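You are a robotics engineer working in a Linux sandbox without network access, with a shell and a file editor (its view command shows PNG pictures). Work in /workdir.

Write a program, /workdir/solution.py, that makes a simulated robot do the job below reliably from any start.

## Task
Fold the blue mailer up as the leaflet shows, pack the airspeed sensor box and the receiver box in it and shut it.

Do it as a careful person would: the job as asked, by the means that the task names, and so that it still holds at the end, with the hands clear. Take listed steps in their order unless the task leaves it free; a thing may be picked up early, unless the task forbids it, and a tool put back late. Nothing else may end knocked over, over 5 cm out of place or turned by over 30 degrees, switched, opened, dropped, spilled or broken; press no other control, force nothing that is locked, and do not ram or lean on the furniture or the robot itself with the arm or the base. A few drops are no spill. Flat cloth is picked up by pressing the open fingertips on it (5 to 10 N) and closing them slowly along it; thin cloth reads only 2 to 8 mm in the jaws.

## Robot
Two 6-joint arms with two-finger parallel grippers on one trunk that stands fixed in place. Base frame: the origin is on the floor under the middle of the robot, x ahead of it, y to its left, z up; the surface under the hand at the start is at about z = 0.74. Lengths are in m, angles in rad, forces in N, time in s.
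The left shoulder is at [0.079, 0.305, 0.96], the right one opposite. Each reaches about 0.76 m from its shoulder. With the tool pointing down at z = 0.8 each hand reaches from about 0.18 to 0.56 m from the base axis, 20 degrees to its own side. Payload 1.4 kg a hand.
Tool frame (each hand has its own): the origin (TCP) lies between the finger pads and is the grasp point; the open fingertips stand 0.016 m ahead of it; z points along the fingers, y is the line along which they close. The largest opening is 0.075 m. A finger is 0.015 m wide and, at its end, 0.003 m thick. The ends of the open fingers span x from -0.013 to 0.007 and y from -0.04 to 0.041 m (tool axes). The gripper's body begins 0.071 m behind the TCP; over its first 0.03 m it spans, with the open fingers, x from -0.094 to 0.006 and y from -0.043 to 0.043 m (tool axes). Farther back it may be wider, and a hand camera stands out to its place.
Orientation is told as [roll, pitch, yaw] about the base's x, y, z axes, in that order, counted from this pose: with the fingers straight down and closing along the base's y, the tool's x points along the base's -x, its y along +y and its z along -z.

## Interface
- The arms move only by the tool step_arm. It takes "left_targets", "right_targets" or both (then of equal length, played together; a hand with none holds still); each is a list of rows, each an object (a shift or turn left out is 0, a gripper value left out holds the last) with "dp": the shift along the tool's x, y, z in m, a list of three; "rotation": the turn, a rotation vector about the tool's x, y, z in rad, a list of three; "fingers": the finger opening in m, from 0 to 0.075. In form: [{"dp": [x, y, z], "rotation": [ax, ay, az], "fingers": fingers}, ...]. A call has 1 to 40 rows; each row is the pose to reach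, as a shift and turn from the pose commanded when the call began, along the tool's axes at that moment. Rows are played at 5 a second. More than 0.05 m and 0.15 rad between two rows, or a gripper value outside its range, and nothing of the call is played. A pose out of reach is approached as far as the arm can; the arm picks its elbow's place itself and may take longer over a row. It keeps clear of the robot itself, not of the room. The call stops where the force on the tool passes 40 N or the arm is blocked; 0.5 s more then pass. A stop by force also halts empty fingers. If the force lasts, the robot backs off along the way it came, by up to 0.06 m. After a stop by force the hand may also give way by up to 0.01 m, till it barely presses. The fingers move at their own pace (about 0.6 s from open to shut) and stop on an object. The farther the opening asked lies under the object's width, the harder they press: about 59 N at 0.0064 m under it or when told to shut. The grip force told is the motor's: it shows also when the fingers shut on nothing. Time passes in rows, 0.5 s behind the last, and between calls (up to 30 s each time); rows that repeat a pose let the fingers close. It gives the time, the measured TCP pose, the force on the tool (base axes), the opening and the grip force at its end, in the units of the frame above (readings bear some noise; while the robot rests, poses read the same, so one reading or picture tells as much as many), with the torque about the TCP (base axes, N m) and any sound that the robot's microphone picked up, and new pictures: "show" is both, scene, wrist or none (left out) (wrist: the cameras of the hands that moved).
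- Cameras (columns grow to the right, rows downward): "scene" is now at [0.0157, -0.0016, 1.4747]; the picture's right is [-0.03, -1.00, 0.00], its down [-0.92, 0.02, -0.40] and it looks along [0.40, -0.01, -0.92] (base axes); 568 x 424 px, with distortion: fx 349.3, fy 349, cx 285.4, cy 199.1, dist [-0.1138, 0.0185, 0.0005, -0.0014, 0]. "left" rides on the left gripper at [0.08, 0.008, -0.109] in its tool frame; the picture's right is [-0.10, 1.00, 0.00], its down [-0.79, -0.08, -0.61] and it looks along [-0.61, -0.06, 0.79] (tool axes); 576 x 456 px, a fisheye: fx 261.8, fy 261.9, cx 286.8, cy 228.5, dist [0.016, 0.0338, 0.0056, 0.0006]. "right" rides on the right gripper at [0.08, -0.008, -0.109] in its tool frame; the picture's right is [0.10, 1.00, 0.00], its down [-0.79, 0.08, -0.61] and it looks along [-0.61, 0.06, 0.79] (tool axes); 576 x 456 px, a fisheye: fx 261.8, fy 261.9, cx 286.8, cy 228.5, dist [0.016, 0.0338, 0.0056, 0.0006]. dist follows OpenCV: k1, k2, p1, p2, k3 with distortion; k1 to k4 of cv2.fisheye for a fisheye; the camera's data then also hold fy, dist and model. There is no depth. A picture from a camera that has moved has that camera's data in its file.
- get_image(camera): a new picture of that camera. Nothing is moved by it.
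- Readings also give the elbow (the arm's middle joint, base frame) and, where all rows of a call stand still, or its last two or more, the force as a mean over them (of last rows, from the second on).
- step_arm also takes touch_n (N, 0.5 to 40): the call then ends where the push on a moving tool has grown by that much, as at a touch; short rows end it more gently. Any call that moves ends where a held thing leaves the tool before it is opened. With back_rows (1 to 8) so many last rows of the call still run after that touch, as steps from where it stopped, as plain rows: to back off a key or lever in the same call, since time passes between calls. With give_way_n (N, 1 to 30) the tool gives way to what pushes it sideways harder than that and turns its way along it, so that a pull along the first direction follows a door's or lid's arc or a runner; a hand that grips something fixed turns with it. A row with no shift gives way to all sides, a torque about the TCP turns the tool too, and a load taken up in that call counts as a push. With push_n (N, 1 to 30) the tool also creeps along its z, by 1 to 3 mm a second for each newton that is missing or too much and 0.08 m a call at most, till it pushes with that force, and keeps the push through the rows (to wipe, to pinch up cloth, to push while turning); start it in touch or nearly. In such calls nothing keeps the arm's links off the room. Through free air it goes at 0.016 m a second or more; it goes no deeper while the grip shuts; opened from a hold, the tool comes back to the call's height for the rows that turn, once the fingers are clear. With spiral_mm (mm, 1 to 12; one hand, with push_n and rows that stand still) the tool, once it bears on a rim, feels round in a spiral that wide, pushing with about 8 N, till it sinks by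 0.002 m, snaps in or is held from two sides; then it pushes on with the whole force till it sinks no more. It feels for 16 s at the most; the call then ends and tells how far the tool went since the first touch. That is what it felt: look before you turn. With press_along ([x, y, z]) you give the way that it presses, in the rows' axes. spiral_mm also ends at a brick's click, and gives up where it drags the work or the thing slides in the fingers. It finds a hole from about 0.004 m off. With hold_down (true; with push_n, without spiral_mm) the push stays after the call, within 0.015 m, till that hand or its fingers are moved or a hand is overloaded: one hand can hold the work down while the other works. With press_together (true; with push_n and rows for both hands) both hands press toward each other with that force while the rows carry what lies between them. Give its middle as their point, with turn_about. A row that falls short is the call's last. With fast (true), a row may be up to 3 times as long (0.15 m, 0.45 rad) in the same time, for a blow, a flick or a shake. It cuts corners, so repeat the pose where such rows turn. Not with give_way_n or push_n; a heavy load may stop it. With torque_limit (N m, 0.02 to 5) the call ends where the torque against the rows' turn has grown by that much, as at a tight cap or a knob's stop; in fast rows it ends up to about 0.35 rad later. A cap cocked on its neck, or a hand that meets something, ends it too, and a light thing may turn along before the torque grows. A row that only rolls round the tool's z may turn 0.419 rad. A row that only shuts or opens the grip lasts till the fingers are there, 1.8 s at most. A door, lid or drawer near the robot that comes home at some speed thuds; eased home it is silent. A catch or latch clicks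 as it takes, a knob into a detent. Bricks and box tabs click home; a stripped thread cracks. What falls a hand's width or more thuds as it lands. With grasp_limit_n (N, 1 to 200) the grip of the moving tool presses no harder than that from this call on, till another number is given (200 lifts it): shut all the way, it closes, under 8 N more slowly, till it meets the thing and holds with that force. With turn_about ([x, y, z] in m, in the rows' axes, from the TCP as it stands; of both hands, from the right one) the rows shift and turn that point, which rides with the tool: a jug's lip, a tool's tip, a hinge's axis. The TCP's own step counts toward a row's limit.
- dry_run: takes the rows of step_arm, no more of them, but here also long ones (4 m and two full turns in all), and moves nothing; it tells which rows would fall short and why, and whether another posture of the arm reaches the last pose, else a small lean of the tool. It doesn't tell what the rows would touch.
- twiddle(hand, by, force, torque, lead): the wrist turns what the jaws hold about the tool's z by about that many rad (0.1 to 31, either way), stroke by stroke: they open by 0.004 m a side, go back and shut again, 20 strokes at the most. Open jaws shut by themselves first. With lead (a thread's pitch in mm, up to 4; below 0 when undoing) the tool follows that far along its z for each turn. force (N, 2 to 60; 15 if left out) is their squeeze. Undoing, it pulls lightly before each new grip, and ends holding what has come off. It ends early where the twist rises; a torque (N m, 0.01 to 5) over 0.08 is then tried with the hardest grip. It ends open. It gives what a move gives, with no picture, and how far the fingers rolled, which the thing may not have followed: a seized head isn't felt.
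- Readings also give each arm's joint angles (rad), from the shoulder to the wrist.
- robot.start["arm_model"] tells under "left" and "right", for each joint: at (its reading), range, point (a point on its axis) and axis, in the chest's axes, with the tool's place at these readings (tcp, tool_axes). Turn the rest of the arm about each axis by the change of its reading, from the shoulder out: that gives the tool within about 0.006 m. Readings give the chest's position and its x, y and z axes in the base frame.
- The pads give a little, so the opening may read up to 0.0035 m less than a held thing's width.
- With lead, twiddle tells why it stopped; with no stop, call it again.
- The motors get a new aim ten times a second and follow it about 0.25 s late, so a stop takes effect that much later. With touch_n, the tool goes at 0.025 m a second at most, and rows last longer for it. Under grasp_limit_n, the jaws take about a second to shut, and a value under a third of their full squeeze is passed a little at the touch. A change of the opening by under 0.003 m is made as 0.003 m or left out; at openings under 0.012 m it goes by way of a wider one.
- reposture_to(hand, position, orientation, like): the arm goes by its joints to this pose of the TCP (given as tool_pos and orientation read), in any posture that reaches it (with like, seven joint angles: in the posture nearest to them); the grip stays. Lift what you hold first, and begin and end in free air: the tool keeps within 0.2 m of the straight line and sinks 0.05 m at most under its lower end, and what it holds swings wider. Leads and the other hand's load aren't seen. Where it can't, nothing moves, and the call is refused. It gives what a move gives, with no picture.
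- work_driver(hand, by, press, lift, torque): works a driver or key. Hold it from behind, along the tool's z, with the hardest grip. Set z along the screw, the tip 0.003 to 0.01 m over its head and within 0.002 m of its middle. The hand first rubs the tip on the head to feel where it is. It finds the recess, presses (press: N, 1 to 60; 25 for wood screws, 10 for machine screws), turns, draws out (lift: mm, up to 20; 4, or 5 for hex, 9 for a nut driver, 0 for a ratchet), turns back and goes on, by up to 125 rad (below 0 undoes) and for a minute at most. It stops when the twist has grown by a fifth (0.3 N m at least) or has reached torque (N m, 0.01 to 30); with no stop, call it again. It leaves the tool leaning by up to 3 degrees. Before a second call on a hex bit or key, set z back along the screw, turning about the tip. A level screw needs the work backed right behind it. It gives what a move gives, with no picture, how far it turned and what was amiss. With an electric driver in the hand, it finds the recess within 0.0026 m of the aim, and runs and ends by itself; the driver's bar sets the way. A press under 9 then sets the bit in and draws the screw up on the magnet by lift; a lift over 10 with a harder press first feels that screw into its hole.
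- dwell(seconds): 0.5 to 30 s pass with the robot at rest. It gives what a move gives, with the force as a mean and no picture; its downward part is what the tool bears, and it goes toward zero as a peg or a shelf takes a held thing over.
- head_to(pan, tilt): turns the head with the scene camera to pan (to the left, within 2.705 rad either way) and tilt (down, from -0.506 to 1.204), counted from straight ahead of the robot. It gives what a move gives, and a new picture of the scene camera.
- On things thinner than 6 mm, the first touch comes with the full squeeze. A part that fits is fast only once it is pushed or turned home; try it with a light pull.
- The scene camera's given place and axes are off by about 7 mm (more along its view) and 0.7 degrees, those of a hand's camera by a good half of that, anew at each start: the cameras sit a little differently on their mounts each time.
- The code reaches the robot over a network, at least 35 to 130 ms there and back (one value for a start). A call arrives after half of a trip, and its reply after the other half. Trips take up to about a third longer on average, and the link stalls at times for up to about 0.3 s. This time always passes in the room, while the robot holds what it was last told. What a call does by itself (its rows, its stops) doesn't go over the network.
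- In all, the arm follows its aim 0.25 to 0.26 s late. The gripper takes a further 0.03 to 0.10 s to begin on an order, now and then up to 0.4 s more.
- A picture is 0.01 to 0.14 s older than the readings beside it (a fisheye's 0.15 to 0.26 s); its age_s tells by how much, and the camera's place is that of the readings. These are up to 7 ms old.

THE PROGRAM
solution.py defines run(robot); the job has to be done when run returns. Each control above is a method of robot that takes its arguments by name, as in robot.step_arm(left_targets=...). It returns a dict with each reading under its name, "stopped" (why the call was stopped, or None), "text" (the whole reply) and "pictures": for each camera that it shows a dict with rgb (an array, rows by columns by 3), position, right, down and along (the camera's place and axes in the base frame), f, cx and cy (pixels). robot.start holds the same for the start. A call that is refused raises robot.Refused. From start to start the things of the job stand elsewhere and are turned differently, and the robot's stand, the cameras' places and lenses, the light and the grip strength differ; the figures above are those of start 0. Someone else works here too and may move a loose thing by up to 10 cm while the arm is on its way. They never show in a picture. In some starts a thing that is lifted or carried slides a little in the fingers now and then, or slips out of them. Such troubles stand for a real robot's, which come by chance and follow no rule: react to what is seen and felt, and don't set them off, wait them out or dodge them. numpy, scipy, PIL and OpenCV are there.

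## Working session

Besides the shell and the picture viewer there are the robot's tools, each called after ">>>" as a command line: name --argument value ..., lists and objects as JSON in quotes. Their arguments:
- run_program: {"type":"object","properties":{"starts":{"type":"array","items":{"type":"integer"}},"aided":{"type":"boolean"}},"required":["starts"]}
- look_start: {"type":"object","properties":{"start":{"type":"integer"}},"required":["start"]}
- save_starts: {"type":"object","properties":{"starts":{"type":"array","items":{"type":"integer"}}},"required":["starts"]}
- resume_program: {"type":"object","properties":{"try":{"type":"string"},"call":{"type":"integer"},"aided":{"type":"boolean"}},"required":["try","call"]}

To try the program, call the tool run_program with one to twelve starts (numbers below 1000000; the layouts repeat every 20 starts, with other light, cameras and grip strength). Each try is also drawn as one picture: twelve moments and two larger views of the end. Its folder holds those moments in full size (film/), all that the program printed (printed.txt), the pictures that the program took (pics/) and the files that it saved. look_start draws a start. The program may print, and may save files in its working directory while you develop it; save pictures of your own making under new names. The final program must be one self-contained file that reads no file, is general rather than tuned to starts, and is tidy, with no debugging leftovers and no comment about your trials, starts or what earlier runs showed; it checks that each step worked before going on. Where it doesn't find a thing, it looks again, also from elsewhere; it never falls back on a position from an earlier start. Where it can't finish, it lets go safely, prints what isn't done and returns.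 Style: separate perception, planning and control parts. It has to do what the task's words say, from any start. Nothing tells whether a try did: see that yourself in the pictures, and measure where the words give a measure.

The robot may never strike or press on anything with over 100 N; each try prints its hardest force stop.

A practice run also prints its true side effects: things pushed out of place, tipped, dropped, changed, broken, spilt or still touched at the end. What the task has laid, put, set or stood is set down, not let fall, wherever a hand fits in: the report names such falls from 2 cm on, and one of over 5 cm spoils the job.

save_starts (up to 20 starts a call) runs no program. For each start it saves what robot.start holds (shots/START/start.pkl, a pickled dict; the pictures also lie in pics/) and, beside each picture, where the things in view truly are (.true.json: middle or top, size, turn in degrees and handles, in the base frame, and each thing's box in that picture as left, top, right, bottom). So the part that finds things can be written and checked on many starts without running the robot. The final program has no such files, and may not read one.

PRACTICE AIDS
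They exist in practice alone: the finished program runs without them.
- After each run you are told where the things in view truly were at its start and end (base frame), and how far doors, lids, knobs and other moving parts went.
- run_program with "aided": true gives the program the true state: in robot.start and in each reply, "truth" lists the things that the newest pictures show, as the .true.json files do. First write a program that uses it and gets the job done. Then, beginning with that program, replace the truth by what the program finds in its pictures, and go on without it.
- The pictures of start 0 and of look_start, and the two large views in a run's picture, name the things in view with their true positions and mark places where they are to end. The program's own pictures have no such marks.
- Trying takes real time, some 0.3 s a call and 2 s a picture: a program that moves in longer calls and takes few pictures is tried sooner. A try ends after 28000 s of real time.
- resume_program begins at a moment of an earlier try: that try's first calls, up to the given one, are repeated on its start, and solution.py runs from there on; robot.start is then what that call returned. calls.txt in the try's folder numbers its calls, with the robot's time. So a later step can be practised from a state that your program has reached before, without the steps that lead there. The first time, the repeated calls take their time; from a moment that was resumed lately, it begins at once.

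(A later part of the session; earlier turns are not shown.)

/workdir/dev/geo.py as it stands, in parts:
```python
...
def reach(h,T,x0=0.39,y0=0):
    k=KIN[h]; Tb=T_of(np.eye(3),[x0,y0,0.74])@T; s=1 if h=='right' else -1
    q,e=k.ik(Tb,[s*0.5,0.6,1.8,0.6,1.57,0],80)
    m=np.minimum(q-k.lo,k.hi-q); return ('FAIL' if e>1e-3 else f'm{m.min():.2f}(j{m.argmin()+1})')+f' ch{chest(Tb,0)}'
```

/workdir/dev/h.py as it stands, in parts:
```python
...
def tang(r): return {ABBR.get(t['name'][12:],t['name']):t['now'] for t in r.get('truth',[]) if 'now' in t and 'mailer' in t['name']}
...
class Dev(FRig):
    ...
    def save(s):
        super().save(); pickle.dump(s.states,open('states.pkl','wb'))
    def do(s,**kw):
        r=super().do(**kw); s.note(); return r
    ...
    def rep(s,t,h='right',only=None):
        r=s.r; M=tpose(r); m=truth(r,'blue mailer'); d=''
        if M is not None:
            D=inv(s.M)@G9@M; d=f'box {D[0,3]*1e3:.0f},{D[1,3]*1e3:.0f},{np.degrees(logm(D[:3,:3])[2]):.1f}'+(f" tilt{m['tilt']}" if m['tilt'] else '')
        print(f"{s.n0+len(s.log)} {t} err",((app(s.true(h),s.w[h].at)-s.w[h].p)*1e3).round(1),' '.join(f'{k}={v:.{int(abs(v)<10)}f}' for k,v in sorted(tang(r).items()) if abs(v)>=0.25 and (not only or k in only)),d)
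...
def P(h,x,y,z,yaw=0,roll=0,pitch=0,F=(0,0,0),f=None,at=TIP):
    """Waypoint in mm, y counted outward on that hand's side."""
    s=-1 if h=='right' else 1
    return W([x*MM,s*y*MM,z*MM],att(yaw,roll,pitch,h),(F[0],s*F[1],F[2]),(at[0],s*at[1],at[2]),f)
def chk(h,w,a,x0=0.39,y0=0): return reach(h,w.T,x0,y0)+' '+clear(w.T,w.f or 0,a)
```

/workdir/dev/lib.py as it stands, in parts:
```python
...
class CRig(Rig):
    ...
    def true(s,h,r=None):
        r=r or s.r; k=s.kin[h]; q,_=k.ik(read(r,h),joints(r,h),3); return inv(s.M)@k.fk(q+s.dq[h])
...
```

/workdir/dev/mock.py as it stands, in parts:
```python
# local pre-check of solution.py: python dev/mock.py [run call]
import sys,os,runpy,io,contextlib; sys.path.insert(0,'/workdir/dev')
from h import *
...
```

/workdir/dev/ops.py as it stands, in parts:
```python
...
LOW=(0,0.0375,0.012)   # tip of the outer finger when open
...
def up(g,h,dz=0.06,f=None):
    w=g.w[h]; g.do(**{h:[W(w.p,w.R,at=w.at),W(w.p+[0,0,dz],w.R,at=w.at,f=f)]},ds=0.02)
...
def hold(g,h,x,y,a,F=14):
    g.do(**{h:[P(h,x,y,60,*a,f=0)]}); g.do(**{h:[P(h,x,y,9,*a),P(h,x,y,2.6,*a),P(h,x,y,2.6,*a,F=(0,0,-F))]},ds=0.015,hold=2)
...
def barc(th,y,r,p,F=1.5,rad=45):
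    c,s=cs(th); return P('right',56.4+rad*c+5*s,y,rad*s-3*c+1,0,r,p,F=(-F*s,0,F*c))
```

View /workdir/start0/pics/000_scene.png

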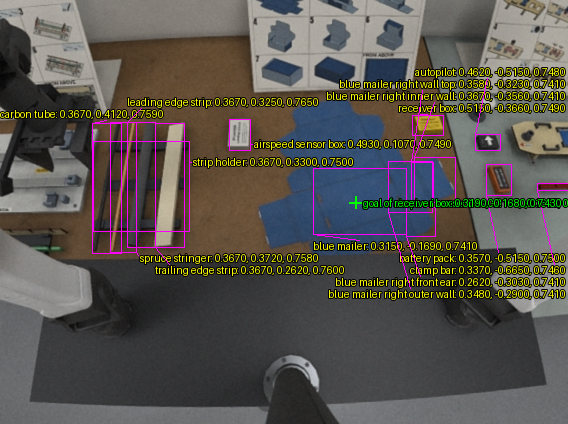

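```bash
cd /workdir; cat dev/outl.py dev/kcal.py; ls runs/028_start9 runs/028_start9/* | head -40; python - <<'E'
import pickle
st,log=pickle.load(open('/workdir/runs/028_start9/log.pkl','rb'))
for t in log[-1]['truth']: print(t)
E
```

```text
from lib import *
from scipy.optimize import least_squares
from scipy.ndimage import map_coordinates as mc, gaussian_filter as gf
half=np.array([(-109.5,0),(-112.4,7),(-119.5,10),(-119.5,90),(-117.2,90.1),(-115.6,119),(-101.2,141.6),(-61,141.6),(-57.2,141.7),(-57.2,156.2),(-53.4,156.3),(-53.4,163),(-50.6,223.6),(50.6,223.6),(53.4,163),(53.4,156.3),(57.2,156.2),(57.2,141.7),(61,141.6),(101.2,141.6),(115.6,119),(117,92),(120.4,88),(126.8,101),(135,111.5),(144,120),(156,129),(168.8,136),(204,136),(223,84),(229,82),(230,77.6),(268,77.6),(278,75),(285.3,67.6),(288,57.6),(288,0)])/1000
def full(half): return np.vstack([half,half[-2:0:-1]*[1,-1]])
def samples(poly,ds=0.004):
    P=[];N=[]
    for a,b in zip(poly,np.roll(poly,-1,0)):
        L=np.linalg.norm(b-a); n=int(L/ds)
        if n<1: continue
        t=(np.arange(n)+.5)/n; P.append(a+t[:,None]*(b-a)); N.append(np.tile([-(b-a)[1]/L,(b-a)[0]/L],(n,1)))
    return np.vstack(P),np.vstack(N)
def feat(rgb):
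    f=gf(rgb.astype(np.float32),(0.7,0.7,0)); return (f[...,2]-f[...,0])/(f[...,2]+f[...,0]+10)
def upd(T,x): return T_of(expm(x[3:6]),x[:3])@T
def fit(pic,Tcm,poly,ranges=(45,30,20,10,5,3,3),th=0.0026):
    F=feat(pic['rgb']); P2,N2=samples(poly); T=Tcm
    for rg in ranges:
        c=inv(T)[:3,3]; facing=((c[:2]-P2)*N2).sum(1)>0
        P=np.c_[P2,np.where(facing,0,th)]; Tn=np.c_[N2[:,1],-N2[:,0],N2[:,0]*0]
        uv=proj(pic,app(T,P)); t=proj(pic,app(T,P+Tn*1e-3))-uv; n=np.c_[-t[:,1],t[:,0]]; n/=np.linalg.norm(n,axis=1)[:,None]
        n*=np.sign(((proj(pic,app(T,P+np.c_[N2,N2[:,0]*0]*1e-3))-uv)*n).sum(1))[:,None]
        s=np.arange(-rg-3,rg+3.1,0.5); Q=uv[:,None]+s[None,:,None]*n[:,None]
        V=mc(F,[Q[...,1],Q[...,0]],order=1,cval=0)
        cr=(V[:,6:-7]>0)&(V[:,7:-6]<=0)&(V[:,1:-12]>0.15)&(V[:,12:-1]<-0.12)
        d=np.where(cr,np.abs(s[6:-7]),1e9); k=d.argmin(1); ok=d.min(1)<1e8; k+=6; i=np.arange(len(k))
        off=s[k]+0.5*V[i,k]/(V[i,k]-V[i,k+1]+1e-9); tg=(uv+off[:,None]*n)[ok]
        if ok.sum()<20: return T,0,9,None
        res=lambda x:np.r_[((proj(pic,app(upd(T,x),P[ok]))-tg)*n[ok]).sum(1),x[:3]*(300 if rg>10 else 10),x[3:]*(30 if rg>10 else 1)]
        sol=least_squares(res,np.zeros(6),loss='cauchy',f_scale=max(0.7,rg/5)); T=upd(T,sol.x)
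    return T,ok.sum(),np.median(np.abs(sol.fun[:-6])),(P[ok],tg)
if __name__=='__main__':
    st,L=pickle.load(open('runs/004_start9/log.pkl','rb')); M=mailer_T(st)
    acc=[];out=[]
    for r in L:
        for h,p in r['pictures'].items():
            T0=inv(camT(p))@M; T,n,e,_=fit(p,T0,full(half)); D=M@inv(T)
            print(h,n,round(e,2),(D-camT(p))[:3,3],np.degrees(logm(camT(p)[:3,:3].T@D[:3,:3])).round(1))
            out.append((h,r,T,n,e))
            if n>90 and e<1.3:
                im=rectify(p,T,ext=(-0.14,0.31,-0.24,0.24),res=0.0004).astype(np.float32); ok=np.abs(feat(im))>0.1
                ok=cv2.morphologyEx(ok.astype(np.uint8),cv2.MORPH_CLOSE,np.ones((21,21)))>0
                im[~ok]=np.nan; acc.append(im.astype(np.float16)); acc.append(im[:,::-1].astype(np.float16))
    S=np.zeros(acc[0].shape);C=np.zeros(acc[0].shape)
    for a in acc: S+=np.nan_to_num(a);C+=~np.isnan(a)
    m=(S/np.maximum(C,1)*1.6).clip(0,255).astype(np.uint8); cv2.imwrite('tmp/mean.png',m[...,::-1])
    pickle.dump([(h,joints(r,h),camT(r['pictures'][h]),read(r,h),T,n,e) for h,r,T,n,e in out],open('tmp/cal9.pkl','wb'))
from lib import *
from scipy.optimize import least_squares
st,L=pickle.load(open('runs/004_start9/log.pkl','rb')); D=pickle.load(open('tmp/cal9.pkl','rb')); M0=mailer_T(st)
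K={h:Kin(st,h) for h in HANDS}
cm={}
for r in L:
    for h in r['pictures']: cm.setdefault(h,[]).append(r)
def run(mode):
    def res(x):
        M=M0@T_of(Rz(x[0]),[x[1]/1e3,x[2]/1e3,x[3]/1e3]); out=[]; pr=[x[:4]/[0.3,0.3,0.3,0.3]]
        for h,q,C,Tr,T,n,e in D:
            y=x[4:][HANDS.index(h)*24:][:24]; k=K[h]
            q,_=k.ik(Tr,q,3); F,P,A=k.chain(q)
            # gravity torque: point masses
            ms=[(1.5,(P[1]+P[2])/2,1),(1.0,(P[2]+P[3])/2,2),(0.45,P[4],3),(0.4,P[5],4),(0.7,app(F,[-0.04,0,-0.1]),5)]
            tau=np.array([sum(np.cross(c-P[i],[0,0,-9.81*m])@A[i] for m,c,j in ms if j>=i) for i in range(6)])
            dq=np.radians(y[:6])
            if mode>=1: dq=dq+np.radians(y[12:18])*tau/np.array([1,8,5,1,0.5,0.1])
            if mode>=2: dq=dq+np.radians(y[18:24])*np.tanh(tau/0.03)
            Cm=k.fk(q+dq)@inv(Tr)@C@T_of(expm(np.radians(y[9:12])),y[6:9]/1e3)
            E=inv(Cm)@M@inv(T)
            tip=app(inv(C)@Tr,[0,0,0.016])
            out.append(np.r_[(app(E,tip)-tip)*1e3,np.degrees(logm(E[:3,:3]))*3])
        for i in range(2): pr.append(x[4+24*i:][:24]/np.r_[[3]*6,[3]*3,[.5]*3,[2]*12])
        return np.r_[np.ravel(out),np.concatenate(pr)]
    s=least_squares(res,np.zeros(52),loss='soft_l1',diff_step=None,x_scale=1.0)
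    print('mode',mode,'M',s.x[:4].round(2)); 
    for i in range(2): print(HANDS[i],s.x[4+24*i:][:24].round(2).reshape(4,6)[:2+mode].tolist())
    R=s.fun[:len(D)*6].reshape(-1,6); print('rms',R[:22].std(0).round(2),R[22:].std(0).round(2)); return R
for m in range(3): R=run(m)
runs/028_start9/calls.txt
runs/028_start9/film.png
runs/028_start9/log.pkl
runs/028_start9/printed.txt
runs/028_start9/solution.py
runs/028_start9/states.pkl

runs/028_start9:
calls.txt
film
film.png
log.pkl
pics
printed.txt
solution.py
states.pkl

runs/028_start9/film:
00_39s.png
01_47s.png
02_67s.png
03_80s.png
04_93s.png
05_113s.png
06_127s.png
07_150s.png
08_169s.png
09_189s.png
10_222s.png
11_238s.png

runs/028_start9/pics:
025_right.json
025_right.png
025_scene.json
025_scene.png
{'name': 'blue mailer', 'centre': [0.308, -0.03, 0.741], 'size': [0.186, 0.113, 0.003], 'yaw': -84.0, 'tilt': 0, 'foot_top_z': [0.74, 0.743]}
{'name': 'airspeed sensor box', 'centre': [0.467, 0.218, 0.749], 'size': [0.076, 0.048, 0.019], 'yaw': -48.0, 'tilt': 0, 'foot_top_z': [0.74, 0.759]}
{'name': 'blue mailer inside', 'top': [0.312, -0.03, 0.743], 'size': [0.142, 0.086], 'yaw': -84.0}
{'name': 'receiver box', 'centre': [0.572, -0.236, 0.749], 'size': [0.064, 0.042, 0.018], 'yaw': -75.0, 'tilt': 0, 'foot_top_z': [0.74, 0.758]}
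{'name': 'blue mailer right back ear', 'centre': [0.406, -0.136, 0.744], 'handles': [[0.404, -0.156, 0.747]], 'moves': 'turns', 'axis': [-1.0, -0.1, 0.0], 'pivot': [0.405, -0.111, 0.741], 'now': 6.6, 'shut_open': [90.0, 0.0]}
{'name': 'blue mailer left outer wall', 'centre': [0.296, 0.094, 0.742], 'moves': 'turns', 'axis': [1.0, 0.1, 0.0], 'pivot': [0.299, 0.063, 0.741], 'now': 0.0, 'shut_open': [90.0, 0.0]}
{'name': 'blue mailer right lid wing', 'centre': [0.493, -0.118, 0.742], 'handles': [[0.506, -0.14, 0.742]], 'moves': 'turns', 'axis': [-1.0, -0.1, 0.0], 'pivot': [0.488, -0.095, 0.742], 'now': 0.0, 'shut_open': [90.0, 0.0]}
{'name': 'blue mailer right outer wall', 'centre': [0.32, -0.155, 0.742], 'moves': 'turns', 'axis': [-1.0, -0.1, 0.0], 'pivot': [0.317, -0.123, 0.741], 'now': 0.0, 'shut_open': [90.0, 0.0]}
{'name': 'blue mailer left back ear', 'centre': [0.383, 0.093, 0.742], 'handles': [[0.378, 0.112, 0.742]], 'moves': 'turns', 'axis': [1.0, 0.1, 0.0], 'pivot': [0.388, 0.068, 0.741], 'now': 0.0, 'shut_open': [90.0, 0.0]}
{'name': 'blue mailer left wall top', 'centre': [0.293, 0.129, 0.742], 'moves': 'turns', 'axis': [1.0, 0.1, 0.0], 'pivot': [0.293, 0.125, 0.742], 'now': -0.0, 'shut_open': [90.0, 0.0]}
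{'name': 'blue mailer back wall', 'centre': [0.396, -0.022, 0.741], 'moves': 'turns', 'axis': [0.1, -1.0, 0.0], 'pivot': [0.365, -0.025, 0.741], 'now': 0.0, 'shut_open': [90.0, 0.0]}
{'name': 'blue mailer right wall top', 'centre': [0.324, -0.189, 0.742], 'moves': 'turns', 'axis': [-1.0, -0.1, 0.0], 'pivot': [0.324, -0.186, 0.742], 'now': 0.0, 'shut_open': [90.0, 0.0]}
{'name': 'blue mailer left front ear', 'centre': [0.211, 0.076, 0.742], 'handles': [[0.213, 0.095, 0.742]], 'moves': 'turns', 'axis': [1.0, 0.1, 0.0], 'pivot': [0.211, 0.051, 0.742], 'now': 0.0, 'shut_open': [90.0, 0.0]}
{'name': 'blue mailer front wall', 'centre': [0.221, -0.039, 0.742], 'moves': 'turns', 'axis': [-0.1, 1.0, 0.0], 'pivot': [0.252, -0.036, 0.741], 'now': 0.0, 'shut_open': [90.0, 0.0]}
{'name': 'blue mailer right inner wall', 'centre': [0.327, -0.223, 0.742], 'handles': [[0.329, -0.247, 0.742]], 'moves': 'turns', 'axis': [-1.0, -0.1, 0.0], 'pivot': [0.324, -0.193, 0.742], 'now': -0.0, 'shut_open': [90.0, 0.0]}
{'name': 'blue mailer left inner wall', 'centre': [0.289, 0.163, 0.742], 'handles': [[0.287, 0.186, 0.742]], 'moves': 'turns', 'axis': [1.0, 0.1, 0.0], 'pivot': [0.292, 0.132, 0.742], 'now': -0.0, 'shut_open': [90.0, 0.0]}
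```

```bash
cd /workdir; cat >> dev/ops.py <<'E'
def pry2(g,h,Q,L,top,F=4,show='none',rep=True):
    """Q(d,z,Fin,Fup): waypoint d mm outward of the edge."""
    g.do(**{h:[Q(10,30,0,0)]},hold=0); g.do(**{h:[Q(10,12,0,0),Q(7,4,0,0)]},hold=0)
    ws=[Q(6,0,0,-2),Q(6,0,0,-2),Q(0,0,F,-2),Q(0,0,F,-2),Q(0,0,F,-2)]
    for a in np.linspace(0,top,int(top*L/57/11)+2)[1:]:
        c,s=cs(a); ws.append(Q(L*c-L,L*s,F*c,1+0.3*F*s))
    g.do(**{h:ws},ds=0.03,hold=0,show=show)
    if rep: g.rep('lift',h)
    return L*c-L,L*s
E
cat > solution.py <<'E'
import sys; sys.path.insert(0,'/workdir/dev')
from ops import *
def run(robot):
    g=Dev(robot,'021',17); h='right'
    try:
        Q=lambda d,z,a,b:P(h,80,141.6+d,z,0,5,0,F=(0,-a,b),at=LOW,f=0.075)
        d,z=pry2(g,h,Q,51.6,35)
        g.do(right=[Q(d+4,z,0,0),Q(16,z,0,0),Q(16,60,0,0)]); g.rep('off')
        g.do(right=[P(h,92,165,50,0,55,0,f=0),P(h,92,160,8,0,55,0)],show='both'); g.rep('pre')
        g.do(right=[P(h,92,152,4,0,58,0,F=(0,0,-1)),P(h,92,135,5,0,60,0)],ds=0.01); g.rep('in')
        g.do(right=[P(h,94,118,9,0,63,0),barc(20,102,65,0)],ds=0.01,show='both'); g.rep('20')
        for a in ((30,100,70,0),(45,88,72,0),(60,80,70,-4),(80,80,68,-6),(105,80,60,-6)):
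            g.do(right=[barc(*a)],ds=0.01,show='scene' if a[0] in (60,105) else 'none'); g.rep(str(a[0]))
    finally: g.save()
E
python dev/mock.py
```

```text
mock ok 12 calls 58 s
```

>>> resume_program --try "021_start9" --call 17 --aided true

```text
start 9: the program ran to its end; ended at 59 s after 12 calls; force stops 0; side effects: spares is still touched; spares right back ear is still touched; picture: runs/029_start9/film.png
truly, at the start (base frame, m): blue mailer middle [0.315, -0.036, 0.741], turned -68.0 degrees; airspeed sensor box middle [0.467, 0.218, 0.749], turned -48.0 degrees; blue mailer inside top [0.319, -0.035, 0.743], turned -68.0 degrees; receiver box middle [0.572, -0.236, 0.749], turned -75.0 degrees; carbon tube middle [0.367, 0.462, 0.759], turned 0.0 degrees; spruce stringer middle [0.367, 0.422, 0.758], turned 0.0 degrees; leading edge strip middle [0.367, 0.375, 0.765], turned 0.0 degrees; battery pack middle [0.357, -0.465, 0.75], turned -86.0 degrees; strip holder middle [0.367, 0.38, 0.75], turned -90.0 degrees; trailing edge strip middle [0.367, 0.312, 0.76], turned 0.0 degrees; clamp bar middle [0.337, -0.615, 0.746], turned -90.0 degrees; autopilot middle [0.462, -0.465, 0.748], turned -180.0 degrees; satellite antenna middle [0.552, -0.465, 0.773], turned -90.0 degrees; peg strip middle [0.337, -0.765, 0.749], turned -90.0 degrees; blue mailer right inner wall middle [0.387, -0.217, 0.741], turned to 0.0 degrees (shut 90.0, open 0.0); antenna holder middle [0.552, -0.465, 0.75], turned -90.0 degrees
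truly, at the end (base frame, m): blue mailer middle [0.307, -0.03, 0.741], turned -85.0 degrees; airspeed sensor box middle [0.467, 0.218, 0.749], turned -48.0 degrees; blue mailer inside top [0.311, -0.03, 0.743], turned -85.0 degrees; receiver box middle [0.572, -0.236, 0.749], turned -75.0 degrees; blue mailer right back ear middle [0.401, -0.109, 0.766], turned to 96.0 degrees (shut 90.0, open 0.0); blue mailer left outer wall middle [0.296, 0.094, 0.742], turned to 0.0 degrees (shut 90.0, open 0.0); blue mailer right outer wall middle [0.319, -0.155, 0.742], turned to 0.0 degrees (shut 90.0, open 0.0); blue mailer right wall top middle [0.322, -0.19, 0.742], turned to 0.0 degrees (shut 90.0, open 0.0); blue mailer left wall top middle [0.293, 0.129, 0.742], turned to -0.0 degrees (shut 90.0, open 0.0); blue mailer left back ear middle [0.383, 0.092, 0.742], turned to 0.0 degrees (shut 90.0, open 0.0); blue mailer back wall middle [0.395, -0.022, 0.741], turned to 0.0 degrees (shut 90.0, open 0.0); blue mailer left front ear middle [0.211, 0.076, 0.742], turned to 0.0 degrees (shut 90.0, open 0.0); blue mailer front wall middle [0.22, -0.038, 0.742], turned to 0.0 degrees (shut 90.0, open 0.0); blue mailer right inner wall middle [0.325, -0.224, 0.742], turned to -0.0 degrees (shut 90.0, open 0.0); blue mailer right lid wing middle [0.491, -0.119, 0.742], turned to 0.0 degrees (shut 90.0, open 0.0); blue mailer left inner wall middle [0.29, 0.163, 0.742], turned to -0.0 degrees (shut 90.0, open 0.0)
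truly, parts that move: blue mailer right inner wall turns from 90 (shut) to 0 (open) degrees: 0 at the start, 0 to 0 on the way, -0 at the end; blue mailer right back ear turns from 90 (shut) to 0 (open) degrees: 0 at the start, 0 to 107.7 on the way, 96 at the end; blue mailer left outer wall turns from 90 (shut) to 0 (open) degrees: 0 at the start, 0 to 0 on the way, 0 at the end; blue mailer left wall top turns from 90 (shut) to 0 (open) degrees: -0 at the start, -0 to -0 on the way, -0 at the end; blue mailer left back ear turns from 90 (shut) to 0 (open) degrees: 0 at the start, 0 to 0 on the way, 0 at the end; blue mailer back wall turns from 90 (shut) to 0 (open) degrees: -0 at the start, -0 to 2.7 on the way, 0 at the end; blue mailer left front ear turns from 90 (shut) to 0 (open) degrees: 0 at the start, 0 to 0 on the way, 0 at the end; blue mailer front wall turns from 90 (shut) to 0 (open) degrees: 0 at the start, 0 to 0 on the way, 0 at the end
20 lift err [0.8 1.  0.3] rBE=34 box 1,-1,0.3
21 off err [-3.2 -1.2 -3.7] rBE=11 box 1,-1,0.3
22 pre err [ 0.  -0.7  0. ] rBE=11 box 1,-1,0.4
23 in err [ 1.  -0.6 -1.4] rBE=13 box 1,-1,0.4
24 20 err [-1.2 -5.3 -2.7] rBE=40 box 1,-1,0.4
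25 30 err [ 0.  -5.1 -5.9] B=2.7 rBE=49 box 1,-1,0.4
26 45 err [-3.  -2.7 -3.1] rBE=93 box 1,-2,0.4
27 60 err [-5.8 -0.3 -0.5] rBE=108 box 1,-2,0.4
28 80 err [-7.  -0.6 -1.8] rBE=106 box 1,-2,0.4
29 105 err [-6.5 -1.9 -3.9] rBE=96 box 1,-2,0.4
```

```bash
cd /workdir; cat > tmp/t.py <<'E'
import sys; sys.path.insert(0,'/workdir/dev')
from ops import *
h='right'
for w,a in ((P(h,186,141,0,0,5,0,at=LOW,f=0.075),{}),(P(h,186,150,4,0,58,0,f=0),{'rW':11}),(P(h,186,120,7,0,60,0,f=0),{'rW':15}),(P(h,184,100,25,0,70,0,f=0),{'rW':25,'B':7,'L':5}),(P(h,170,75,50,0,82,0,f=0),{'rW':20,'B':22,'L':10}),(P(h,130,75,45,0,80,0,f=0),{'rW':10,'B':34,'L':0}),(barc(45,78,74,0),{'B':45,'rW':12}),(barc(70,78,74,-4),{'B':70,'rW':12}),(barc(105,78,62,-6),{'B':105,'rW':12})):
    print(w.p*1e3,chk(h,w,a,0.25,-0.02),'|',reach(h,w.T,0.32,-0.02))
E
python tmp/t.py
cat > solution.py <<'E'
import sys; sys.path.insert(0,'/workdir/dev')
from ops import *
def run(robot):
    g=Dev(robot,'021',17); h='right'
    try:
        Q=lambda d,z,a,b:P(h,186,136+d,z,0,5,0,F=(0,-a,b),at=LOW,f=0.075)
        d,z=pry2(g,h,Q,54,40)
        g.do(right=[Q(d+4,z,0,0),Q(16,z,0,0),Q(16,60,0,0)]); g.rep('off')
        g.do(right=[P(h,186,160,50,0,55,0,f=0),P(h,186,152,8,0,55,0)],show='both'); g.rep('pre')
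        g.do(right=[P(h,186,146,4,0,58,0,F=(0,0,-1)),P(h,186,120,5,0,60,0)],ds=0.01); g.rep('in')
        for a in ((184,100,25,0,70,0),(170,75,50,0,82,0),(130,75,45,0,80,0)):
            g.do(right=[P(h,*a,F=(0,0,1))],ds=0.01,show='scene'); g.rep(str(a[0]))
        for a in ((45,78,74,0),(70,78,74,-4),(105,78,62,-6)):
            g.do(right=[barc(*a)],ds=0.01,show='scene'); g.rep(str(a[0]))
    finally: g.save()
E
python dev/mock.py
```

```text
[ 186. -141.    0.] m0.76(j4) ch154  | m0.46(j4) ch224
[ 186. -150.    4.] m0.53(j5) ch154  | m0.53(j5) ch224
[ 186. -120.    7.] m0.49(j5) ch154 fin+/rW:-2 fin-/rW:-1 | m0.49(j5) ch224
[ 184. -100.   25.] m0.32(j5) ch153 fin+/rW:-4 fin-/rW:4 | m0.32(j5) ch222
[170. -75.  50.] m0.12(j5) ch139 root+/rW:-1 fin+/rW:-0 fin+/L:3 fin-/rW:3 fin-/L:3 | m0.12(j5) ch208
[130. -75.  45.] m0.16(j5) ch99 fin+/rW:-8 root+/rW:-7 fin-/rW:0 fin+/L:3 fin-/L:3 | m0.15(j5) ch169
[ 91.7553 -78.      30.6985] m0.26(j5) ch61 fin-/rBE:-8 fin+/rBE:-6 root-/rBE:-6 fin+/B:-3 fin-/B:-2 | m0.25(j5) ch131
[ 76.4894 -78.      42.2601] m0.25(j5) ch54 fin+/rBE:-4 fin-/rBE:-3 fin+/B:-2 root-/rBE:-1 fin-/B:-0 | m0.24(j5) ch124
[ 49.5828 -78.      45.2431] m0.45(j5) ch32 fin-/B:1 fin-/rBE:1 fin+/rBE:2 fin+/B:2 root-/rBE:5 | m0.45(j5) ch102
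mock ok 12 calls 60 s
```

>>> resume_program --try "021_start9" --call 17 --aided true

```text
start 9: the program ran to its end; ended at 61 s after 12 calls; force stops 0; side effects: spares is still touched; picture: runs/030_start9/film.png
truly, at the start (base frame, m): blue mailer middle [0.315, -0.036, 0.741], turned -68.0 degrees; airspeed sensor box middle [0.467, 0.218, 0.749], turned -48.0 degrees; blue mailer inside top [0.319, -0.035, 0.743], turned -68.0 degrees; receiver box middle [0.572, -0.236, 0.749], turned -75.0 degrees; carbon tube middle [0.367, 0.462, 0.759], turned 0.0 degrees; spruce stringer middle [0.367, 0.422, 0.758], turned 0.0 degrees; leading edge strip middle [0.367, 0.375, 0.765], turned 0.0 degrees; battery pack middle [0.357, -0.465, 0.75], turned -86.0 degrees; strip holder middle [0.367, 0.38, 0.75], turned -90.0 degrees; trailing edge strip middle [0.367, 0.312, 0.76], turned 0.0 degrees; clamp bar middle [0.337, -0.615, 0.746], turned -90.0 degrees; autopilot middle [0.462, -0.465, 0.748], turned -180.0 degrees; satellite antenna middle [0.552, -0.465, 0.773], turned -90.0 degrees; peg strip middle [0.337, -0.765, 0.749], turned -90.0 degrees; blue mailer right inner wall middle [0.387, -0.217, 0.741], turned to 0.0 degrees (shut 90.0, open 0.0); antenna holder middle [0.552, -0.465, 0.75], turned -90.0 degrees
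truly, at the end (base frame, m): blue mailer middle [0.307, -0.03, 0.741], turned -85.0 degrees; airspeed sensor box middle [0.467, 0.218, 0.749], turned -48.0 degrees; blue mailer inside top [0.311, -0.03, 0.743], turned -85.0 degrees; receiver box middle [0.572, -0.225, 0.749], turned -75.0 degrees; blue mailer right back ear middle [0.404, -0.137, 0.742], turned to 0.0 degrees (shut 90.0, open 0.0); blue mailer left outer wall middle [0.296, 0.094, 0.742], turned to 0.0 degrees (shut 90.0, open 0.0); blue mailer right outer wall middle [0.319, -0.155, 0.741], turned to -0.0 degrees (shut 90.0, open 0.0); blue mailer right wall top middle [0.322, -0.19, 0.741], turned to 0.0 degrees (shut 90.0, open 0.0); blue mailer left wall top middle [0.293, 0.129, 0.742], turned to -0.0 degrees (shut 90.0, open 0.0); blue mailer left back ear middle [0.383, 0.092, 0.742], turned to 0.0 degrees (shut 90.0, open 0.0); blue mailer back wall middle [0.395, -0.022, 0.742], turned to 0.0 degrees (shut 90.0, open 0.0); blue mailer left front ear middle [0.21, 0.076, 0.742], turned to 0.0 degrees (shut 90.0, open 0.0); blue mailer front wall middle [0.22, -0.039, 0.742], turned to 0.0 degrees (shut 90.0, open 0.0); blue mailer right inner wall middle [0.326, -0.224, 0.741], turned to -0.0 degrees (shut 90.0, open 0.0); blue mailer right lid wing middle [0.491, -0.119, 0.742], turned to 0.1 degrees (shut 90.0, open 0.0); blue mailer left inner wall middle [0.289, 0.163, 0.742], turned to -0.0 degrees (shut 90.0, open 0.0)
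truly, parts that move: blue mailer right inner wall turns from 90 (shut) to 0 (open) degrees: 0 at the start, 0 to 0 on the way, -0 at the end; blue mailer right back ear turns from 90 (shut) to 0 (open) degrees: 0 at the start, 0 to 0 on the way, 0 at the end; blue mailer left outer wall turns from 90 (shut) to 0 (open) degrees: 0 at the start, 0 to 0 on the way, 0 at the end; blue mailer left wall top turns from 90 (shut) to 0 (open) degrees: -0 at the start, -0 to -0 on the way, -0 at the end; blue mailer left back ear turns from 90 (shut) to 0 (open) degrees: 0 at the start, 0 to 0 on the way, 0 at the end; blue mailer back wall turns from 90 (shut) to 0 (open) degrees: -0 at the start, -0 to -0 on the way, 0 at the end; blue mailer left front ear turns from 90 (shut) to 0 (open) degrees: 0 at the start, 0 to 0 on the way, 0 at the end; blue mailer front wall turns from 90 (shut) to 0 (open) degrees: 0 at the start, 0 to 0 on the way, 0 at the end
20 lift err [ 1.8 16.9  3.2]  box 1,-1,0.4
21 off err [-4.3 -0.2 -3.7]  box 1,-1,0.4
22 pre err [ 0.9 -0.9  0.9]  box 1,-1,0.4
23 in err [ 3.1 -2.7  2. ]  box 1,-1,0.4
24 184 err [ 0.7 -0.9  1.9]  box 1,-1,0.4
25 170 err [ 0.3 -3.4  1.4]  box 1,-1,0.4
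26 130 err [ 0.1 -2.5  1.4]  box 1,-1,0.4
27 45 err [-3.4 -0.4  1.4]  box 1,-1,0.4
28 70 err [-4.9 -0.3 -0.2]  box 1,-1,0.4
29 105 err [-6.  -0.9 -3.9]  box 1,-1,0.4
```

```bash
cd /workdir; ls runs/030_start9/film runs/030_start9/pics; python - <<'E'
import cv2,glob,numpy as np
fs=sorted(glob.glob('runs/030_start9/film/*.png'))
print(cv2.imread(fs[0]).shape)
E
```

```text
runs/030_start9/film:
00_39s.png
01_41s.png
02_46s.png
03_51s.png
04_54s.png
05_55s.png
06_55s.png
07_57s.png
08_59s.png
09_60s.png
10_61s.png
11_61s.png

runs/030_start9/pics:
025_right.json
025_right.png
025_scene.json
025_scene.png
031_right.json
031_right.png
031_scene.json
031_scene.png
033_scene.json
033_scene.png
034_scene.json
034_scene.png
035_scene.json
035_scene.png
036_scene.json
036_scene.png
037_scene.json
037_scene.png
038_scene.json
038_scene.png
(400, 640, 3)
```

View /workdir/runs/030_start9/film.png

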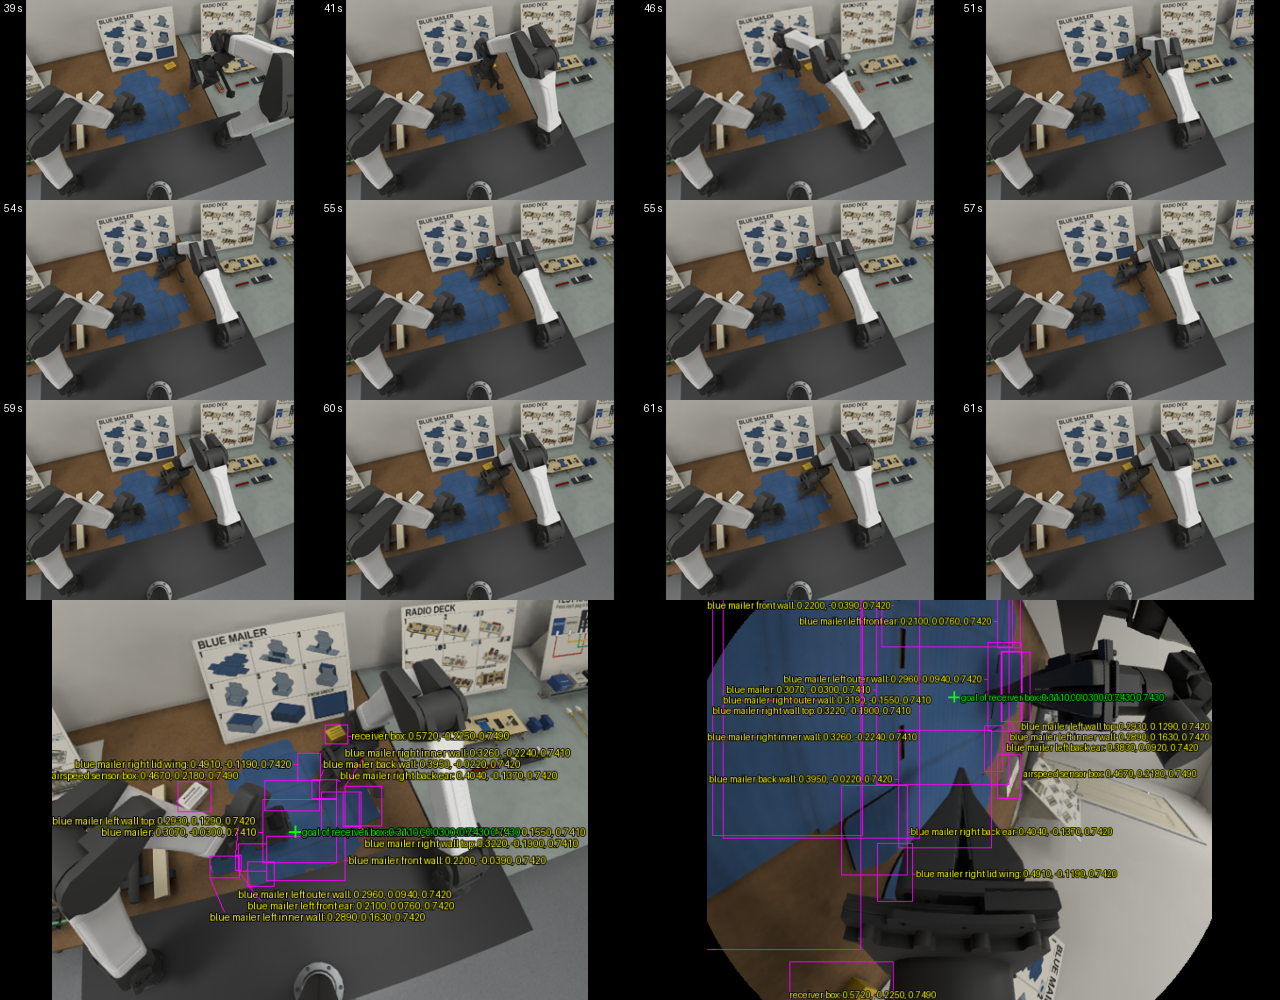

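```bash
cd /workdir; cat > solution.py <<'E'
import sys; sys.path.insert(0,'/workdir/dev')
from ops import *
def run(robot):
    g=Dev(robot,'021',17); h='right'
    try:
      x,e=186,136
      def pos(): 
          p=app(g.true(h),g.w[h].at)*1e3; return f"({-p[1]-e:.1f},{p[2]:.1f})"
      for pitch,roll,F,Fz in ((0,5,4,2),(0,5,4,4),(10,5,4,2),(10,5,4,4),(20,5,4,3),(20,3,4,3),(20,5,6,3)):
          o=[]
          for k in range(3):
            Q=lambda d,z,a,b:P(h,x+4*k-4,e+d,z,0,roll,pitch,F=(0,-a,b),at=LOW,f=0.075)
            g.do(right=[Q(10,12,0,0),Q(7,4,0,0)],hold=0)
            g.do(right=[Q(6,0,0,-2),Q(6,0,0,-Fz)],hold=0); s=pos()
            g.do(right=[Q(0,0,F,-Fz)]*3,hold=0); s+=pos()
            g.do(right=[Q(0,9,F,1)],hold=0); o.append(s+pos()+f"{tang(g.r)['rW']:.0f}")
          print(pitch,roll,F,Fz,*o)
      g.rep('end')
    finally: g.save()
E
python dev/mock.py
```

```text
mock ok 84 calls 131 s
```

>>> resume_program --try "021_start9" --call 17 --aided true

```text
start 9: the program ran to its end; ended at 139 s after 84 calls; force stops 0; side effects: spares is still touched; spares right dust is still touched; picture: runs/031_start9/film.png
truly, at the start (base frame, m): blue mailer middle [0.315, -0.036, 0.741], turned -68.0 degrees; airspeed sensor box middle [0.467, 0.218, 0.749], turned -48.0 degrees; blue mailer inside top [0.319, -0.035, 0.743], turned -68.0 degrees; receiver box middle [0.572, -0.236, 0.749], turned -75.0 degrees; carbon tube middle [0.367, 0.462, 0.759], turned 0.0 degrees; spruce stringer middle [0.367, 0.422, 0.758], turned 0.0 degrees; leading edge strip middle [0.367, 0.375, 0.765], turned 0.0 degrees; battery pack middle [0.357, -0.465, 0.75], turned -86.0 degrees; strip holder middle [0.367, 0.38, 0.75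], turned -90.0 degrees; trailing edge strip middle [0.367, 0.312, 0.76], turned 0.0 degrees; clamp bar middle [0.337, -0.615, 0.746], turned -90.0 degrees; autopilot middle [0.462, -0.465, 0.748], turned -180.0 degrees; satellite antenna middle [0.552, -0.465, 0.773], turned -90.0 degrees; peg strip middle [0.337, -0.765, 0.749], turned -90.0 degrees; blue mailer right inner wall middle [0.387, -0.217, 0.741], turned to 0.0 degrees (shut 90.0, open 0.0); antenna holder middle [0.552, -0.465, 0.75], turned -90.0 degrees
truly, at the end (base frame, m): blue mailer middle [0.312, -0.029, 0.741], turned -81.0 degrees; airspeed sensor box middle [0.467, 0.218, 0.749], turned -48.0 degrees; blue mailer inside top [0.316, -0.028, 0.743], turned -81.0 degrees; receiver box middle [0.572, -0.236, 0.749], turned -75.0 degrees; blue mailer right lid wing middle [0.502, -0.105, 0.744], turned to 3.5 degrees (shut 90.0, open 0.0); blue mailer left outer wall middle [0.293, 0.094, 0.742], turned to 0.0 degrees (shut 90.0, open 0.0); blue mailer right back ear middle [0.416, -0.129, 0.742], turned to 0.0 degrees (shut 90.0, open 0.0); blue mailer lid middle [0.485, -0.001, 0.742], turned to 0.0 degrees (shut 90.0, open 0.0); blue mailer left back ear middle [0.38, 0.098, 0.742], turned to 0.0 degrees (shut 90.0, open 0.0); blue mailer left wall top middle [0.287, 0.129, 0.742], turned to -0.0 degrees (shut 90.0, open 0.0); blue mailer back wall middle [0.399, -0.015, 0.742], turned to 0.4 degrees (shut 90.0, open 0.0); blue mailer left front ear middle [0.209, 0.071, 0.742], turned to 0.0 degrees (shut 90.0, open 0.0); blue mailer front wall middle [0.226, -0.043, 0.742], turned to 0.0 degrees (shut 90.0, open 0.0); blue mailer tuck flap middle [0.566, 0.012, 0.743], turned to 0.0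 degrees (shut 90.0, open 0.0); blue mailer left inner wall middle [0.282, 0.163, 0.742], turned to -0.0 degrees (shut 90.0, open 0.0); blue mailer right outer wall middle [0.332, -0.152, 0.742], turned to 0.0 degrees (shut 90.0, open 0.0)
truly, parts that move: blue mailer right inner wall turns from 90 (shut) to 0 (open) degrees: 0 at the start, 0 to 0 on the way, -0 at the end; blue mailer right back ear turns from 90 (shut) to 0 (open) degrees: 0 at the start, 0 to 0 on the way, 0 at the end; blue mailer left outer wall turns from 90 (shut) to 0 (open) degrees: 0 at the start, 0 to 0 on the way, 0 at the end; blue mailer left wall top turns from 90 (shut) to 0 (open) degrees: -0 at the start, -0 to -0 on the way, -0 at the end; blue mailer left back ear turns from 90 (shut) to 0 (open) degrees: 0 at the start, 0 to 0 on the way, 0 at the end; blue mailer back wall turns from 90 (shut) to 0 (open) degrees: -0 at the start, -0 to 1.2 on the way, 0.4 at the end; blue mailer left front ear turns from 90 (shut) to 0 (open) degrees: 0 at the start, 0 to 0 on the way, 0 at the end; blue mailer front wall turns from 90 (shut) to 0 (open) degrees: 0 at the start, 0 to 0 on the way, 0 at the end
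0 5 4 2 (8.3,0.8)(-5.7,0.5)(-5.7,5.8)4 (3.8,0.3)(-5.8,0.6)(-5.9,7.9)6 (7.0,-0.1)(-6.0,1.0)(-5.9,4.6)3
0 5 4 4 (4.5,0.2)(-0.5,0.3)(-5.8,6.1)4 (5.7,-0.2)(-0.7,0.6)(-5.9,4.5)3 (6.1,0.0)(-0.0,0.9)(-7.4,6.8)4
10 5 4 2 (6.8,1.1)(-7.1,1.3)(-6.9,5.6)4 (5.9,1.4)(-3.4,1.5)(-7.6,4.6)3 (6.9,1.3)(-7.2,1.7)(-7.4,6.9)4
10 5 4 4 (5.7,1.4)(-3.7,1.6)(-7.5,5.2)3 (5.8,1.2)(0.4,1.1)(-9.3,4.0)2 (5.1,1.2)(-0.5,1.2)(-9.1,5.1)3
20 5 4 3 (5.7,2.4)(-3.6,2.1)(-9.1,5.1)3 (6.5,2.2)(-2.5,2.1)(-9.8,5.0)3 (7.5,1.9)(1.5,2.1)(-11.5,5.3)3
20 3 4 3 (4.4,2.4)(-2.4,2.3)(-11.7,4.8)2 (5.3,2.3)(-0.9,2.1)(-12.6,6.6)3 (5.9,2.0)(-2.2,2.2)(-12.8,8.6)4
20 5 6 3 (5.4,2.1)(-12.9,2.5)(-15.2,7.1)4 (7.1,2.0)(-15.2,2.5)(-15.8,5.7)3 (5.2,2.5)(-17.2,2.5)(-17.8,6.2)4
101 end err [-1.2 17.8 -2.8] B=0.4 rW=3.5 box 6,-1,4.1
```

```bash
cd /workdir; cat > tmp/t.py <<'E'
import json,glob,numpy as np
for s in range(20):
    T={}
    for f in glob.glob(f'shots/{s}/pics/*.true.json'):
        d=json.load(open(f)); d=d if isinstance(d,list) else d.get('things',d.get('truth'))
        for t in d: T[t['name']]=t
    o=f'{s:2d} '
    for n in ('blue mailer','airspeed sensor box','receiver box','strip holder','battery pack'):
        t=T.get(n); o+=(f"{n[:4]} {t['centre'][0]:.3f} {t['centre'][1]:6.3f} {t['yaw']+(90 if n[0:2]=='bl' else 0):5.0f} | " if t else f'{n[:4]} --- | ')
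    print(o)
print(sorted(T))
E
python tmp/t.py
```

```text
 0 blue 0.315 -0.169    15 | airs 0.493  0.107    -1 | rece 0.515 -0.366   -86 | stri 0.367  0.330   -90 | batt 0.357 -0.515   -86 | 
 1 blue 0.238 -0.030     0 | airs 0.468  0.168   -36 | rece 0.489 -0.219    60 | stri 0.317  0.380   -90 | batt 0.307 -0.465   -86 | 
 2 blue 0.246  0.100    23 | airs 0.509  0.387   153 | rece 0.483 -0.153    66 | stri --- | batt 0.307 -0.315   -86 | 
 3 blue 0.306  0.028   -12 | airs 0.511  0.203  -154 | rece 0.500 -0.211   -60 | stri 0.367  0.480   -90 | batt 0.357 -0.365   -86 | 
 4 blue 0.261  0.084    -3 | airs 0.381  0.366   -81 | rece 0.450 -0.150    39 | stri --- | batt 0.307 -0.315   -86 | 
 5 blue 0.263  0.073   -24 | airs 0.463  0.262  -119 | rece 0.350 -0.213    40 | stri --- | batt --- | 
 6 blue 0.351 -0.069    26 | airs 0.612  0.164    10 | rece 0.599 -0.231    15 | stri 0.417  0.430   -90 | batt 0.407 -0.415   -86 | 
 7 blue 0.422  0.048     7 | airs 0.621  0.273    85 | rece 0.667 -0.115   167 | stri 0.467  0.480   -90 | batt --- | 
 8 blue 0.273  0.013    -7 | airs 0.512  0.215    42 | rece 0.420 -0.215    17 | stri 0.317  0.430   -90 | batt 0.307 -0.415   -86 | 
 9 blue 0.315 -0.036    22 | airs 0.467  0.218   -48 | rece 0.572 -0.236   -75 | stri 0.367  0.380   -90 | batt 0.357 -0.465   -86 | 
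10 blue 0.247 -0.039     8 | airs 0.432  0.213    91 | rece 0.446 -0.272    84 | stri --- | batt 0.307 -0.465   -86 | 
11 blue 0.281 -0.110   -16 | airs 0.466  0.136  -101 | rece 0.516 -0.346   -24 | stri 0.317  0.330   -90 | batt --- | 
12 blue 0.314 -0.046   -38 | airs 0.536  0.044    97 | rece 0.479 -0.325    -4 | stri 0.367  0.380   -90 | batt --- | 
13 blue 0.303 -0.125    23 | airs 0.562  0.166  -163 | rece 0.518 -0.350   142 | stri 0.367  0.380   -90 | batt --- | 
14 blue 0.280  0.036    31 | airs 0.553  0.279   -20 | rece 0.566 -0.058  -102 | stri 0.367  0.480   -90 | batt --- | 
15 blue 0.323 -0.009   -19 | airs 0.541  0.203  -103 | rece 0.473 -0.257   -79 | stri 0.367  0.480   -90 | batt 0.357 -0.365   -86 | 
16 blue 0.330  0.063   -22 | airs 0.540  0.311   151 | rece 0.476 -0.178    22 | stri --- | batt 0.407 -0.315   -86 | 
17 blue 0.272 -0.145    -2 | airs 0.479  0.151    46 | rece 0.523 -0.323   115 | stri 0.367  0.330   -90 | batt 0.357 -0.515   -86 | 
18 blue 0.402 -0.087    27 | airs 0.616  0.204   -25 | rece 0.595 -0.215    33 | stri 0.467  0.380   -90 | batt --- | 
19 blue 0.287  0.049    -9 | airs 0.513  0.283   126 | rece 0.457 -0.190   178 | stri 0.367  0.480   -90 | batt 0.357 -0.365   -86 | 
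['airspeed sensor box', 'antenna holder', 'autopilot', 'battery pack', 'blue mailer', 'blue mailer inside', 'blue mailer right inner wall', 'carbon tube', 'clamp bar', 'leading edge strip', 'peg strip', 'receiver box', 'satellite antenna', 'spruce stringer', 'strip holder', 'trailing edge strip']
```

```bash
cd /workdir; cat >> dev/ops.py <<'E'
def pry3(g,h,Q,L,top,F=3.5,show='none',rep=True):
    """Q(d,z,Fin,Fup): waypoint d mm outward of the edge."""
    g.do(**{h:[Q(12,30,0,0)]},hold=0); g.do(**{h:[Q(12,12,0,0),Q(9,4,0,0)]},hold=0)
    g.do(**{h:[Q(8,0,0,-2),Q(8,0,0,-2.5)]+[Q(0,0,F+1.5,-2.5)]*4},hold=0)
    u=(Q(1,0,0,0).p-Q(0,0,0,0).p)*1e3; e=(app(g.true(h),g.w[h].at)-g.w[h].p)*1e3; d0=e@u; z0=e[2]
    ws=[]
    for a in np.linspace(0,top,int(top*L/57/10)+2)[1:]:
        c,s=cs(a); ws.append(Q(d0+L*c-L,z0+L*s,F*c,1+0.3*F*s))
    g.do(**{h:ws},ds=0.03,hold=0,show=show)
    if rep: g.rep(f'lift {d0:.1f} {z0:.1f}',h)
    return d0+L*c-L,z0+L*s
E
cat > solution.py <<'E'
import sys; sys.path.insert(0,'/workdir/dev')
from ops import *
def run(robot):
    g=Dev(robot,'021',17); h='right'
    try:
        up(g,'left'); hold(g,'left',170,50,(0,15,15))
        Q=lambda d,z,a,b:P(h,186,136+d,z,0,5,5,F=(0,-a,b),at=LOW,f=0.075)
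        d,z=pry3(g,h,Q,54,36)
        g.do(right=[Q(d+4,z,0,0),Q(16,z,0,0),Q(16,60,0,0)]); g.rep('off')
        up(g,'left'); hold(g,'left',0,50,(90,-12,33))
        g.do(right=[P(h,186,150,50,0,46,0,f=0),P(h,186,146,8,0,46,0)],show='both'); g.rep('pre')
        g.do(right=[P(h,186,142,3,0,48,0,F=(0,0,-1)),P(h,186,124,3,0,48,0)],ds=0.01); g.rep('in')
        for a in ((185,120,20,0,60,0),(182,110,42,0,76,0),(170,75,62,0,84,0),(125,75,55,0,82,0)):
            g.do(right=[P(h,*a,F=(0,0,1))],ds=0.01,show='scene'); g.rep(str(a[0]))
        for a in ((48,78,76,0),(70,78,74,-4),(105,78,62,-6)):
            g.do(right=[barc(*a,rad=50)],ds=0.01,show='scene'); g.rep(str(a[0]))
    finally: g.save()
E
python dev/mock.py
```

```text
mock ok 20 calls 80 s
```

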